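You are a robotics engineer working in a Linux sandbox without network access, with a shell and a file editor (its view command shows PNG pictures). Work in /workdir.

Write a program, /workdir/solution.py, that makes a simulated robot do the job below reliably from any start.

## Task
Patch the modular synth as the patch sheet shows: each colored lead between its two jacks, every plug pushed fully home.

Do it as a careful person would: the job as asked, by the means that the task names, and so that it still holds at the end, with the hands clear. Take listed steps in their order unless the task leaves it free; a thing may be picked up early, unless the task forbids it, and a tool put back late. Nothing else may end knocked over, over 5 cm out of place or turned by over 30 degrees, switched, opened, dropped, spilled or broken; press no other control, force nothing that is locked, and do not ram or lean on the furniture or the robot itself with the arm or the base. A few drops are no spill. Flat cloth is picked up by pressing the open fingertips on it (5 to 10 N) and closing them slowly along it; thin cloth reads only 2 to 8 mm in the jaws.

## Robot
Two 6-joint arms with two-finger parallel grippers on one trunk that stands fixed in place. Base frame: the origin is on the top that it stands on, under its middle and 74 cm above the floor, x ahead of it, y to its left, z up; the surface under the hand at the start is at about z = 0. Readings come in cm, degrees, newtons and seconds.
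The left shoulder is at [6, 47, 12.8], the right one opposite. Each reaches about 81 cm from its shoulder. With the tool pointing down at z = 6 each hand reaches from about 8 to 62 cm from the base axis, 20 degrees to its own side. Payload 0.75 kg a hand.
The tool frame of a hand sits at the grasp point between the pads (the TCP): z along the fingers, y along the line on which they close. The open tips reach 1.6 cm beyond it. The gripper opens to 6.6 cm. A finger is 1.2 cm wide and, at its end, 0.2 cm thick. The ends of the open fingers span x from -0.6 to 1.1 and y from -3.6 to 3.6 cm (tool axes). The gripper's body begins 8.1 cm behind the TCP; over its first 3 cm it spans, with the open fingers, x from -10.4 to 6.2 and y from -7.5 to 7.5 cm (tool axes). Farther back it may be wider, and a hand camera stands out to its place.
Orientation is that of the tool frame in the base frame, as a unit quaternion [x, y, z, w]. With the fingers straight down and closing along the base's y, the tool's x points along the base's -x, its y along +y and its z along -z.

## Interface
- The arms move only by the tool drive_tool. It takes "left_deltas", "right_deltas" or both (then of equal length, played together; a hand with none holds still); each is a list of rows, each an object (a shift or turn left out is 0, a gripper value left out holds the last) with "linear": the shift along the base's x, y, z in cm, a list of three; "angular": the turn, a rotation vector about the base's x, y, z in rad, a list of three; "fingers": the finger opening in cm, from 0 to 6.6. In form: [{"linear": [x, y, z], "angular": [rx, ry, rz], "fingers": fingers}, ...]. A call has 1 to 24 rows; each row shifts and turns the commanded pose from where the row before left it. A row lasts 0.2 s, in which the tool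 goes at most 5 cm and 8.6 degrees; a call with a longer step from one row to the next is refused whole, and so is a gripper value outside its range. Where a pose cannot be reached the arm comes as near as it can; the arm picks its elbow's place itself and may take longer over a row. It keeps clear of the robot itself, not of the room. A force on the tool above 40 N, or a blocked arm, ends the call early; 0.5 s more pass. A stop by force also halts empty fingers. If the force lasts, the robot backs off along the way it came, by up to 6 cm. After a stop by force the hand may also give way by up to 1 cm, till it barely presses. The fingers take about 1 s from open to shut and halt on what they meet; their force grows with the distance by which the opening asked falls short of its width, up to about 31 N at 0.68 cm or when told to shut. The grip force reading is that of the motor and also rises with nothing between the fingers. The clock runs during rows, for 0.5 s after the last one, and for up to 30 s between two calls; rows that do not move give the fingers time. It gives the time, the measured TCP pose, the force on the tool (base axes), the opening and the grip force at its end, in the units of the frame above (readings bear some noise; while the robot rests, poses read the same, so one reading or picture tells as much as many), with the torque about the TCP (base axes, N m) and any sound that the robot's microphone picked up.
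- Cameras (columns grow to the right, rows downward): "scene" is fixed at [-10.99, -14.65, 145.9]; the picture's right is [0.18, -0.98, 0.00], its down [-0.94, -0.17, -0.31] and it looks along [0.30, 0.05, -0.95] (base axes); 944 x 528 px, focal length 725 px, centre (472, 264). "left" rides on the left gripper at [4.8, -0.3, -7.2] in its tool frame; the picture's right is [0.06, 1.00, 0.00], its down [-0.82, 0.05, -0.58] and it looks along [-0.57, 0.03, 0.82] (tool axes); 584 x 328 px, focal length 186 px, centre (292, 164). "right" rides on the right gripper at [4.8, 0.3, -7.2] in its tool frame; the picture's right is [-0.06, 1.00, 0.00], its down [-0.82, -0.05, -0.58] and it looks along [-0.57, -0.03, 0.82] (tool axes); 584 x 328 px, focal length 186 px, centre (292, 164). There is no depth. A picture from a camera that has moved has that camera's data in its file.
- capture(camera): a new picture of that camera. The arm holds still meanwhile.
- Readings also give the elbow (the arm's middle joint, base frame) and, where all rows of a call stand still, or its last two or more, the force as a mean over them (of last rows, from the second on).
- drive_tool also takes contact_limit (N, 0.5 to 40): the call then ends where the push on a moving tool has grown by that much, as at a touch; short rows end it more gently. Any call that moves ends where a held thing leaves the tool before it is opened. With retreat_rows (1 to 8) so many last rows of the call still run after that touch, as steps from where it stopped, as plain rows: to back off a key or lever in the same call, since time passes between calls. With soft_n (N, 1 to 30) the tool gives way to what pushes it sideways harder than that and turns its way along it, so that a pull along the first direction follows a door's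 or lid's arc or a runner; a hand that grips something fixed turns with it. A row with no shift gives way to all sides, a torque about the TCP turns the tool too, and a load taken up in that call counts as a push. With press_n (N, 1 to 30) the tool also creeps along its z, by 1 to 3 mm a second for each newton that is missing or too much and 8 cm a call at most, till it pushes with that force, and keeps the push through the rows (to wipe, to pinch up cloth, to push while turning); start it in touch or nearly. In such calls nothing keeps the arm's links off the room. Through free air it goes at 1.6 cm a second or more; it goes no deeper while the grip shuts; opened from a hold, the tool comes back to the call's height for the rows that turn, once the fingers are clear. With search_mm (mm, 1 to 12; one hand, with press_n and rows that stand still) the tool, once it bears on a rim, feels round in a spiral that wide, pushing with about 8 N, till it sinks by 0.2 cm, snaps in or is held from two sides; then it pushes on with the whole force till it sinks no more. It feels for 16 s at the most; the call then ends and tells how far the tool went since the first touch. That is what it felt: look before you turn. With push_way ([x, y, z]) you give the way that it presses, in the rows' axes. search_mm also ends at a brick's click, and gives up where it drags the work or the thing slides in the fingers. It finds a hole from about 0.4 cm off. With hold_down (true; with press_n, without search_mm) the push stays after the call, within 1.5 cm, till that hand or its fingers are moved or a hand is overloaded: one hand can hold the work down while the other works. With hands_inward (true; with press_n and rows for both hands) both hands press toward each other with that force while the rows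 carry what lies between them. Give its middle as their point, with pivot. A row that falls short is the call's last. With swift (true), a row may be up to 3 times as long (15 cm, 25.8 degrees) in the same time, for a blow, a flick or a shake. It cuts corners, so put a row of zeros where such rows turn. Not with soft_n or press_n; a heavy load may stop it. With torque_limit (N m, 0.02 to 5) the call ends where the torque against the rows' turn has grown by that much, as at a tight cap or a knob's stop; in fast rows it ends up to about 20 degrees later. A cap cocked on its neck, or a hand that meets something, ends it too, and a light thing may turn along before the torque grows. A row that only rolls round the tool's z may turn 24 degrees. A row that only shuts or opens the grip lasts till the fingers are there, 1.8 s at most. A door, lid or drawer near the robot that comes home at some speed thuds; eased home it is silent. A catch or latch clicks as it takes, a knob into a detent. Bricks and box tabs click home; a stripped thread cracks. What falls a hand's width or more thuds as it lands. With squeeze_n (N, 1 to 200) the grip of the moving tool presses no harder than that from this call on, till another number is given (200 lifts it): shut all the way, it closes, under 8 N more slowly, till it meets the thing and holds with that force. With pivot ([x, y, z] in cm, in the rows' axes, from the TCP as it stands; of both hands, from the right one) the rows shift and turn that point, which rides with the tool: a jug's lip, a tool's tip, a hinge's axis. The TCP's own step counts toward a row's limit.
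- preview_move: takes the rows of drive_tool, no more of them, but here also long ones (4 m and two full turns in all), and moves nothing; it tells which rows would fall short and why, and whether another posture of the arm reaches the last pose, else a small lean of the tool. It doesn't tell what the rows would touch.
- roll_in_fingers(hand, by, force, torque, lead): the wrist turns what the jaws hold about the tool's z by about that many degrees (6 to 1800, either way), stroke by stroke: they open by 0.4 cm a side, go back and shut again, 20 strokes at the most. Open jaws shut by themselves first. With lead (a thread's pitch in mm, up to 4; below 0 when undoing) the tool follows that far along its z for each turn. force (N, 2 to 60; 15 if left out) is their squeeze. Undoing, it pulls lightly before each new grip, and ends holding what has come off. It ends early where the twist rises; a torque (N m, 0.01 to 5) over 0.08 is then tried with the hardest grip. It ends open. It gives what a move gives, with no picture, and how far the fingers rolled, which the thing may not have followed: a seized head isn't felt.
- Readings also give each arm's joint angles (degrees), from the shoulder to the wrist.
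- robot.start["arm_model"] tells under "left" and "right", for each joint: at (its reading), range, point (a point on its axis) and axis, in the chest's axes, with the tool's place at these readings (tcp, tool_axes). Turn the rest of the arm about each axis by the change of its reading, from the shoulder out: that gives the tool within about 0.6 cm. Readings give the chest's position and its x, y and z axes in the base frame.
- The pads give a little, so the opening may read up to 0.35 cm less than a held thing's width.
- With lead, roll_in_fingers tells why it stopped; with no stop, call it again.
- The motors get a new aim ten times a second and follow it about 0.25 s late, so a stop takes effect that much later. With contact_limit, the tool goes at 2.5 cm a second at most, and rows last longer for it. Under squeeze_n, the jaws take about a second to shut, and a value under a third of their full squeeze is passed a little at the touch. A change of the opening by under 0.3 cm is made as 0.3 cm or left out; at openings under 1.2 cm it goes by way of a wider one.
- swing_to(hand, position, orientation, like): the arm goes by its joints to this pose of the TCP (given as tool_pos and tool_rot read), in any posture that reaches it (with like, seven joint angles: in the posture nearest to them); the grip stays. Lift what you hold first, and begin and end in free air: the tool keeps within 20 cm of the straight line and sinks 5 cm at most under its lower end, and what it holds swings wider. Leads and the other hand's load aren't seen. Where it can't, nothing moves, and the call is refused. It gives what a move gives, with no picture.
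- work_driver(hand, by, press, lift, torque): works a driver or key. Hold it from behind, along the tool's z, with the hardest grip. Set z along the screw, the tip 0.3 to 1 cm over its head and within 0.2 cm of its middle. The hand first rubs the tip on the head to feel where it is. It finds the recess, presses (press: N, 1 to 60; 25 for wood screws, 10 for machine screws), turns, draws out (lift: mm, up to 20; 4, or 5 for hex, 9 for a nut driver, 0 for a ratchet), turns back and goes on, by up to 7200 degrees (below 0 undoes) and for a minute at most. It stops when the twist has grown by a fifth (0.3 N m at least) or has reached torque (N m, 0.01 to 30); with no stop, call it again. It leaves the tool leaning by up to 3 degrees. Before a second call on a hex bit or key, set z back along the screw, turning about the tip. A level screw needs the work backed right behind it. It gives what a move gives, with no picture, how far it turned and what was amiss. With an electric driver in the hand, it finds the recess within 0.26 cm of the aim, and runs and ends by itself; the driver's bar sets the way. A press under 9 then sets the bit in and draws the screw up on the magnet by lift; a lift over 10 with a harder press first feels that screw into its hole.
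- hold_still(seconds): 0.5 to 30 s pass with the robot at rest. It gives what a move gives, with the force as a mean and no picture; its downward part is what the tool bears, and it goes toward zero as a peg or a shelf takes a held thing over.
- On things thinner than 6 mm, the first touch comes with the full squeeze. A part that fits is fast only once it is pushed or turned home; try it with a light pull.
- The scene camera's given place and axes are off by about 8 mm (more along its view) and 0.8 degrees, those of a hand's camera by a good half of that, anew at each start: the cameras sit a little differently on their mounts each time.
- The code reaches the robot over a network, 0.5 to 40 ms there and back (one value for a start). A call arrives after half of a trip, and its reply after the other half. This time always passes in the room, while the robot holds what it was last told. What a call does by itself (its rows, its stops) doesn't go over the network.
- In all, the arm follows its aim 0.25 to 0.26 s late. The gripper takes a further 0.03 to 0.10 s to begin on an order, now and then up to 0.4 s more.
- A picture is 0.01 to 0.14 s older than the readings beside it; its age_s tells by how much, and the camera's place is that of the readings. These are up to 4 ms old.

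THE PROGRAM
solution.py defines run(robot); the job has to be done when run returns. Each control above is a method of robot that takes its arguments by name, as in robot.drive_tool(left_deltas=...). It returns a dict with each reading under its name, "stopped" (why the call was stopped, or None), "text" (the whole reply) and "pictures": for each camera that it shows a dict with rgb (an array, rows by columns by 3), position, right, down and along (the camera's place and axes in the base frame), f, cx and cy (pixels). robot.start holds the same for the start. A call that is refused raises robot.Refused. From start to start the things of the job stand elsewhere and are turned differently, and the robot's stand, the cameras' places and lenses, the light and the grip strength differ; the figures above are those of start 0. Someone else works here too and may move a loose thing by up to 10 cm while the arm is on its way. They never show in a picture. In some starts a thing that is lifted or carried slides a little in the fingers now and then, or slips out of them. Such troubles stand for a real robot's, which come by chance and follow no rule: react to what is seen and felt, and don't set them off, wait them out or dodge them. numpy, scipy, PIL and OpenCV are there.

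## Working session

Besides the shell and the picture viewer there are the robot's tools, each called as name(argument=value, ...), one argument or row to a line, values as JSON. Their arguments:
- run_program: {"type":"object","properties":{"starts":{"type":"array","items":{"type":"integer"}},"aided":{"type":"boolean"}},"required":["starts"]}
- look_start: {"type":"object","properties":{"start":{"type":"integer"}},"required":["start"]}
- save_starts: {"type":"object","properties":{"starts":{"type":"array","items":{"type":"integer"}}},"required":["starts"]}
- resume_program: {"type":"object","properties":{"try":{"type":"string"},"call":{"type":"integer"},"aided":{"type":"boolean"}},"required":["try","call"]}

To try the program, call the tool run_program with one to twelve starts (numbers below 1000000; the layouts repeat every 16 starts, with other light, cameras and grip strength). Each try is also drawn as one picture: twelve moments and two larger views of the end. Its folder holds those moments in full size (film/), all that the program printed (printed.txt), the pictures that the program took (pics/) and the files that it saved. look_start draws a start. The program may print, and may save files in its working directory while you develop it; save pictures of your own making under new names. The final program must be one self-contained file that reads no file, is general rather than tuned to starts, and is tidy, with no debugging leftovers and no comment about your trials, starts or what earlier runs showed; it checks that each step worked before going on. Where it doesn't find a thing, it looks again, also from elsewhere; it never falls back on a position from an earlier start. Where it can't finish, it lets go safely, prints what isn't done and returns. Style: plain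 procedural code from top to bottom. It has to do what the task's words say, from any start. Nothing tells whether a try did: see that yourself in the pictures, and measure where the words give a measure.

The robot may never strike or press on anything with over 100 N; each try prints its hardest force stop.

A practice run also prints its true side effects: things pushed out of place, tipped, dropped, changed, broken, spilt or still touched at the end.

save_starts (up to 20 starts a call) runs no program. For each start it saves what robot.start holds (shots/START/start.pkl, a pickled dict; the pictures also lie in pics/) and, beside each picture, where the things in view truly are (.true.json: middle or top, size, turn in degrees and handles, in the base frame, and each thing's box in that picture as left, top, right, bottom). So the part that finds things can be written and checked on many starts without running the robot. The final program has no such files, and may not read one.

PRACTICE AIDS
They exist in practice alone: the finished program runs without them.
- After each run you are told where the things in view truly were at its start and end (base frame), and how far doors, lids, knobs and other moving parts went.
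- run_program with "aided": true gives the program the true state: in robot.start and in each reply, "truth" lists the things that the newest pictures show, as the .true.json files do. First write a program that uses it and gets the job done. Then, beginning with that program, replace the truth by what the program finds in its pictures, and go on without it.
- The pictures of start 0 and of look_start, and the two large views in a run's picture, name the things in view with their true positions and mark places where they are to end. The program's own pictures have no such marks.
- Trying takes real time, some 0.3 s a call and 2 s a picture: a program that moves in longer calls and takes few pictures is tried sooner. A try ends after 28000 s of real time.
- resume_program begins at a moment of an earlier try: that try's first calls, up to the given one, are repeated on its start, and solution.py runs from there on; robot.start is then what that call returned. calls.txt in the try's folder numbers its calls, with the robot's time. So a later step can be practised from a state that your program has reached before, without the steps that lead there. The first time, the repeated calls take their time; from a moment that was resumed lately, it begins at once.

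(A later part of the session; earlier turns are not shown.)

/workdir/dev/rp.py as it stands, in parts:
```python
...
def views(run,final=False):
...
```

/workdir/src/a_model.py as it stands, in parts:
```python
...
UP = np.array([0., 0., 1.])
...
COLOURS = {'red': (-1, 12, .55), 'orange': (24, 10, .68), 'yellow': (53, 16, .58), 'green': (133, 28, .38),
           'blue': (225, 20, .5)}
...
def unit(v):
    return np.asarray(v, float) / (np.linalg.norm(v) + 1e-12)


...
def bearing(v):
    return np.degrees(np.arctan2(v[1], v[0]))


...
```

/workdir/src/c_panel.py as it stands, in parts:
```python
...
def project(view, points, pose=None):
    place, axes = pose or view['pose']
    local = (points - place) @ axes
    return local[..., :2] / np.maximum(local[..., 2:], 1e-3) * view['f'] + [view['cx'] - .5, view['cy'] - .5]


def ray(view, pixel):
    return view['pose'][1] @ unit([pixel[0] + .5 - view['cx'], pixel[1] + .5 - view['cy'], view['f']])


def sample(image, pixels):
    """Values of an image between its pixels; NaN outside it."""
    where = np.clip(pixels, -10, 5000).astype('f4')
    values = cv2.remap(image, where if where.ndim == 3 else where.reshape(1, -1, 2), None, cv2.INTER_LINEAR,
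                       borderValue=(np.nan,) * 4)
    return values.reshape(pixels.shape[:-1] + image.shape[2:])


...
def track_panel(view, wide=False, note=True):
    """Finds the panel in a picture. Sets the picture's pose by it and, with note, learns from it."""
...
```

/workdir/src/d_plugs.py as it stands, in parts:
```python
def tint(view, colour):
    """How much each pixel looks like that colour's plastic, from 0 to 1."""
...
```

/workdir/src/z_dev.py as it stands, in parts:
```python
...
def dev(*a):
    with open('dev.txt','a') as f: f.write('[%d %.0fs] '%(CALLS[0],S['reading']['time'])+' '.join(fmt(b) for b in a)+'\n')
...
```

View /workdir/v/m.png

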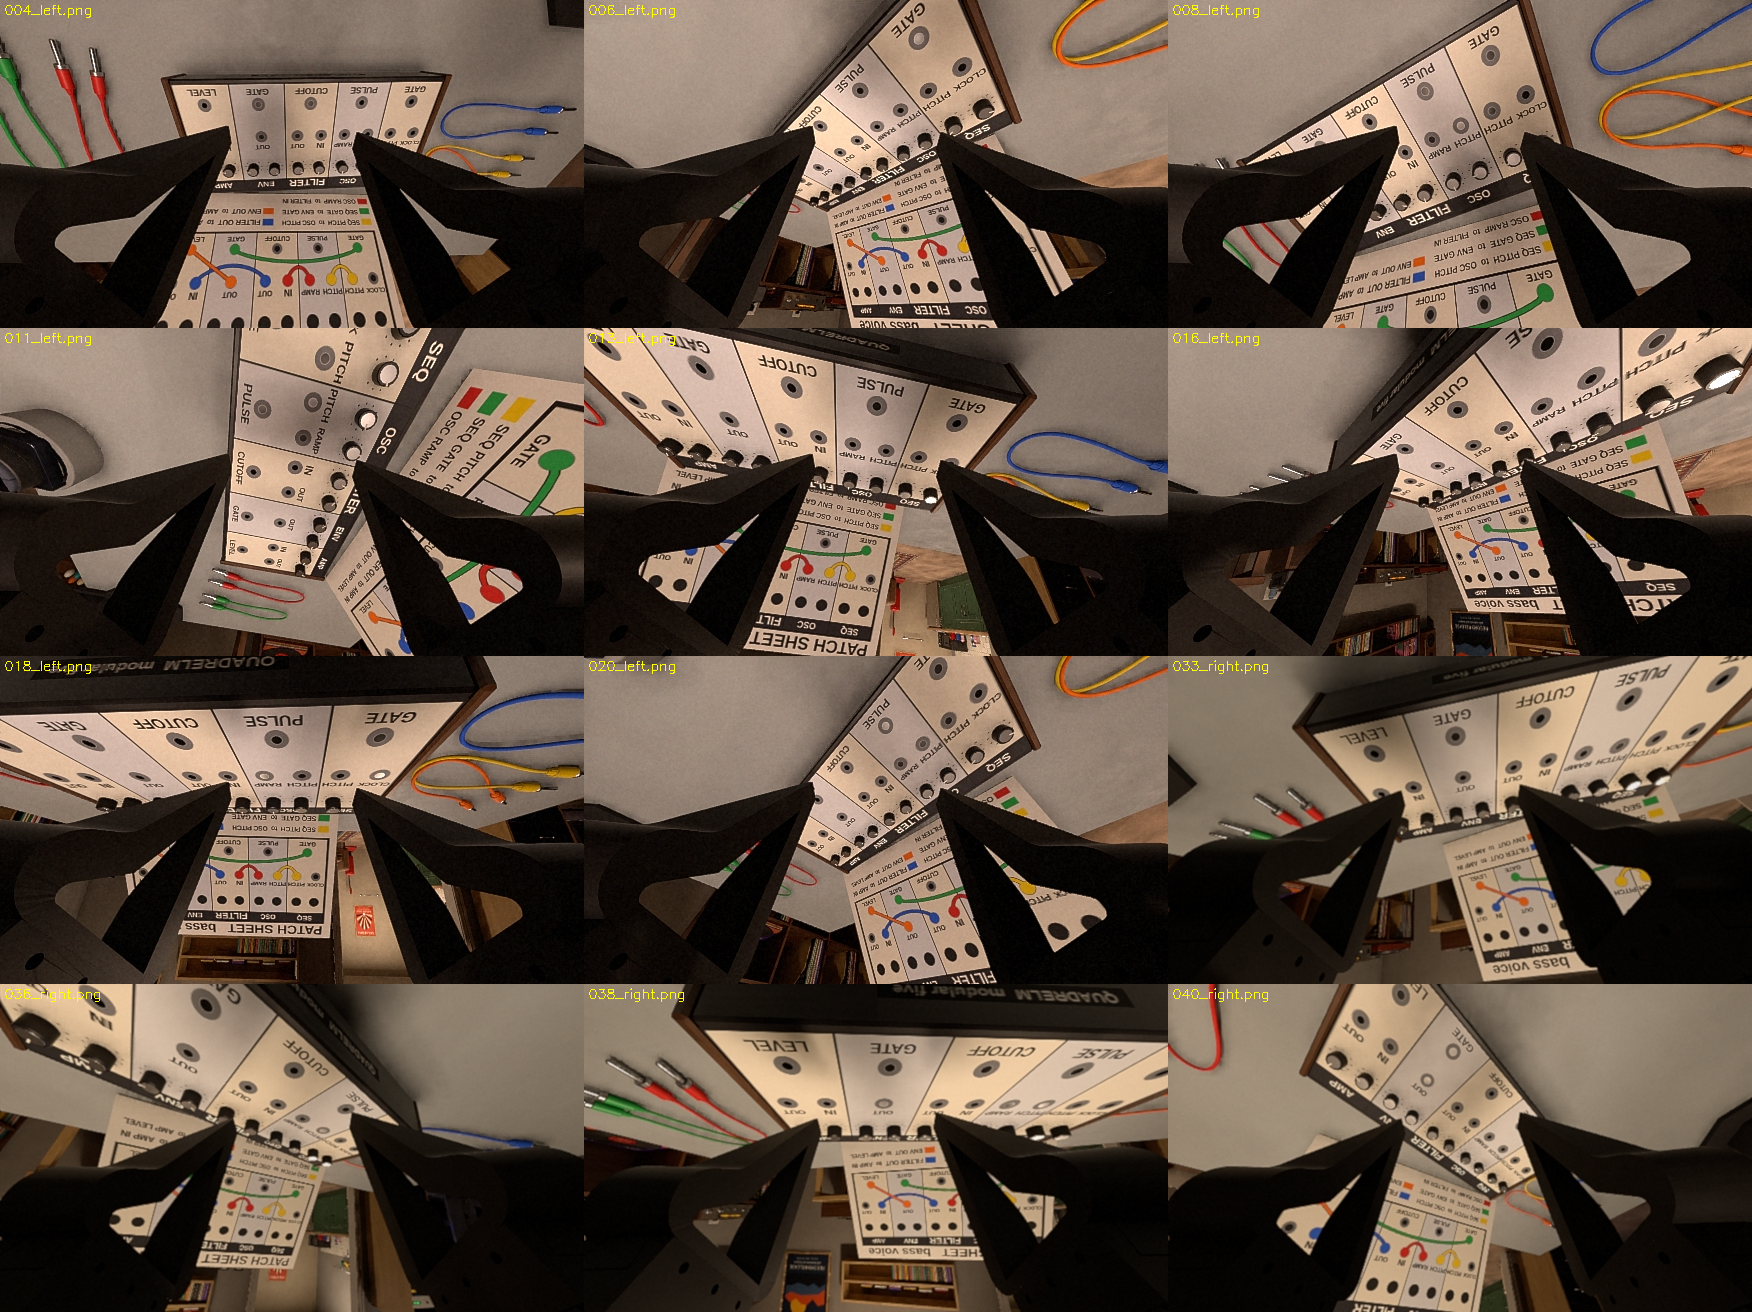

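```bash
cd /workdir && cat > t15.py <<'E'
from dev.rp import *
import itertools
for run in ('012_start3','012_start5','012_start0','012_start14'):
    V=list(views(run,True))
    for v in V: track_panel(v,note=False)
    pts=[]
    for c in COLOURS:
        rays=[]
        for i,v in enumerate(V):
            t=cv2.GaussianBlur(cv2.distanceTransform((tint(v,c)>.5).astype('u1'),cv2.DIST_L2,5),(0,0),1)
            for r,cc in zip(*np.nonzero((t>=cv2.dilate(t,np.ones((7,7))))&(t>2))):
                w=np.maximum(t[r-2:r+3,cc-2:cc+3]-t[r,cc]+1,0)
                if w.shape!=(5,5): continue
                g=np.arange(-2,3); rays.append((i,v['pose'][0],ray(v,(cc+w.sum(0)@g/w.sum(),r+w.sum(1)@g/w.sum()))))
        O=np.array([r[1] for r in rays]); D=np.array([r[2] for r in rays])
        def tri(ix):
            A=np.eye(3)-D[ix,:,None]*D[ix,None,:]; return np.linalg.solve(A.sum(0)+1e-9*np.eye(3),np.einsum('nij,nj->i',A,O[ix]))
        cand=[]
        for a,b in itertools.combinations(range(len(rays)),2):
            if rays[a][0]==rays[b][0]: continue
            p=tri([a,b])
            if not(45<p[0]<65 and 8<p[2]<25): continue
            ix=np.nonzero(np.linalg.norm(np.cross(p-O,D),axis=1)<.35)[0]
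            if len(ix)>3: cand.append((len(ix),tri(ix)))
        got=[]
        for n,p in sorted(cand,key=lambda x:-x[0]):
            if all(np.linalg.norm(p-q)>2.5 for q in got) and len(got)<2: got.append(p); pts.append(p)
    P=np.array(pts); m=P.mean(0); n=np.linalg.svd(P-m)[2][2]; n*=-np.sign(n[0])
    left=unit(np.cross(n,UP)); up=np.cross(left,n)
    foot=m-up*m[2]/up[2]
    L=np.c_[(P-foot)@up,(P-foot)@left,(P-foot)@n]; 
    c=(L[0,1]+L[1,1])/2
    print(run,'slope %.1f'%np.degrees(np.arcsin(n[2])),'yaw %.1f'%bearing(-n),foot+c*left,[ (t['name'],t['centre'],t['yaw']) for t in V[3]['truth'] if 'ca' in t['name'] or 'sheet' in t['name']]); print((L-[0,c,0]).T)
    if run=='012_start3':
        u,w=np.meshgrid(np.arange(32,-2,-.05),np.arange(26,-22,-.05),indexing='ij')
        G=foot+c*left+u[...,None]*up+w[...,None]*left
        I=np.array([sample(v['rgb'].astype('f4'),project(v,G)) for v in V])
        I[np.nan_to_num(cv2.GaussianBlur(I.mean(3).transpose(1,2,0),(0,0),14).transpose(2,0,1))<80]=np.nan
        cv2.imwrite('v/m.png',np.nan_to_num(np.nanmedian(I,axis=0))[...,::-1])
E
python3 t15.py 2>&1 | grep -v Warn
```

```text
  cv2.imwrite('v/m.png',np.nan_to_num(np.nanmedian(I,axis=0))[...,::-1])
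[ WARN:0@7.971] global loadsave.cpp:1063 imwrite_ Unsupported depth image for selected encoder is fallbacked to CV_8U.
012_start3 slope 30.8 yaw 0.3 [47.29  7.84  0.  ] []
[[ 16.41  16.35  11.39  16.45  16.39  16.38  11.36  11.38  16.49  16.42]
 [ -1.94   1.94 -19.18 -11.74   5.84   9.65 -11.48  11.62  -5.8  -17.27]
 [  0.02   0.13   0.02  -0.26   0.01   0.02   0.04  -0.07  -0.05   0.12]]
012_start5 slope -86.6 yaw 35.7 [236.59 127.25   0.  ] []
[[223.05 220.45 262.97 241.52 216.17 218.41 230.6  216.72 225.34 232.36]
 [ -1.47   1.47  19.62 -18.92   7.71   4.68  -7.58  10.73  -4.59 -13.71]
 [ -0.96  -1.08  -0.3   -0.58  -1.35  -1.24   3.79   2.9   -0.79  -0.38]]
012_start0 slope 29.3 yaw 1.0 [47.95 -6.97  0.  ] [('patch sheet', [57.2, -11.1, 13.3], -90.0)]
[[ 16.17  16.16  11.16  16.14  16.16  16.15  11.16  11.16  16.15]
 [  1.92  -1.92 -19.24 -11.52   9.64   5.81 -11.47  11.55  -5.76]
 [ -0.02   0.02  -0.08   0.06  -0.08   0.03   0.04   0.03  -0.01]]
012_start14 slope -62.7 yaw 6.1 [80.17  2.56  0.  ] [('patch sheet', [57.2, -4.4, 13.3], -88.0)]
[[ 28.49  28.76  29.21  41.03  28.27  28.08  29.66  28.03  29.01  29.82]
 [  1.92  -1.92 -11.6  -20.57   5.78   9.57 -11.25  11.73  -5.77 -17.22]
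 [ -1.24  -1.12  -0.81  -0.16  -1.35  -1.44   4.2    3.47  -0.94  -0.59]]
```

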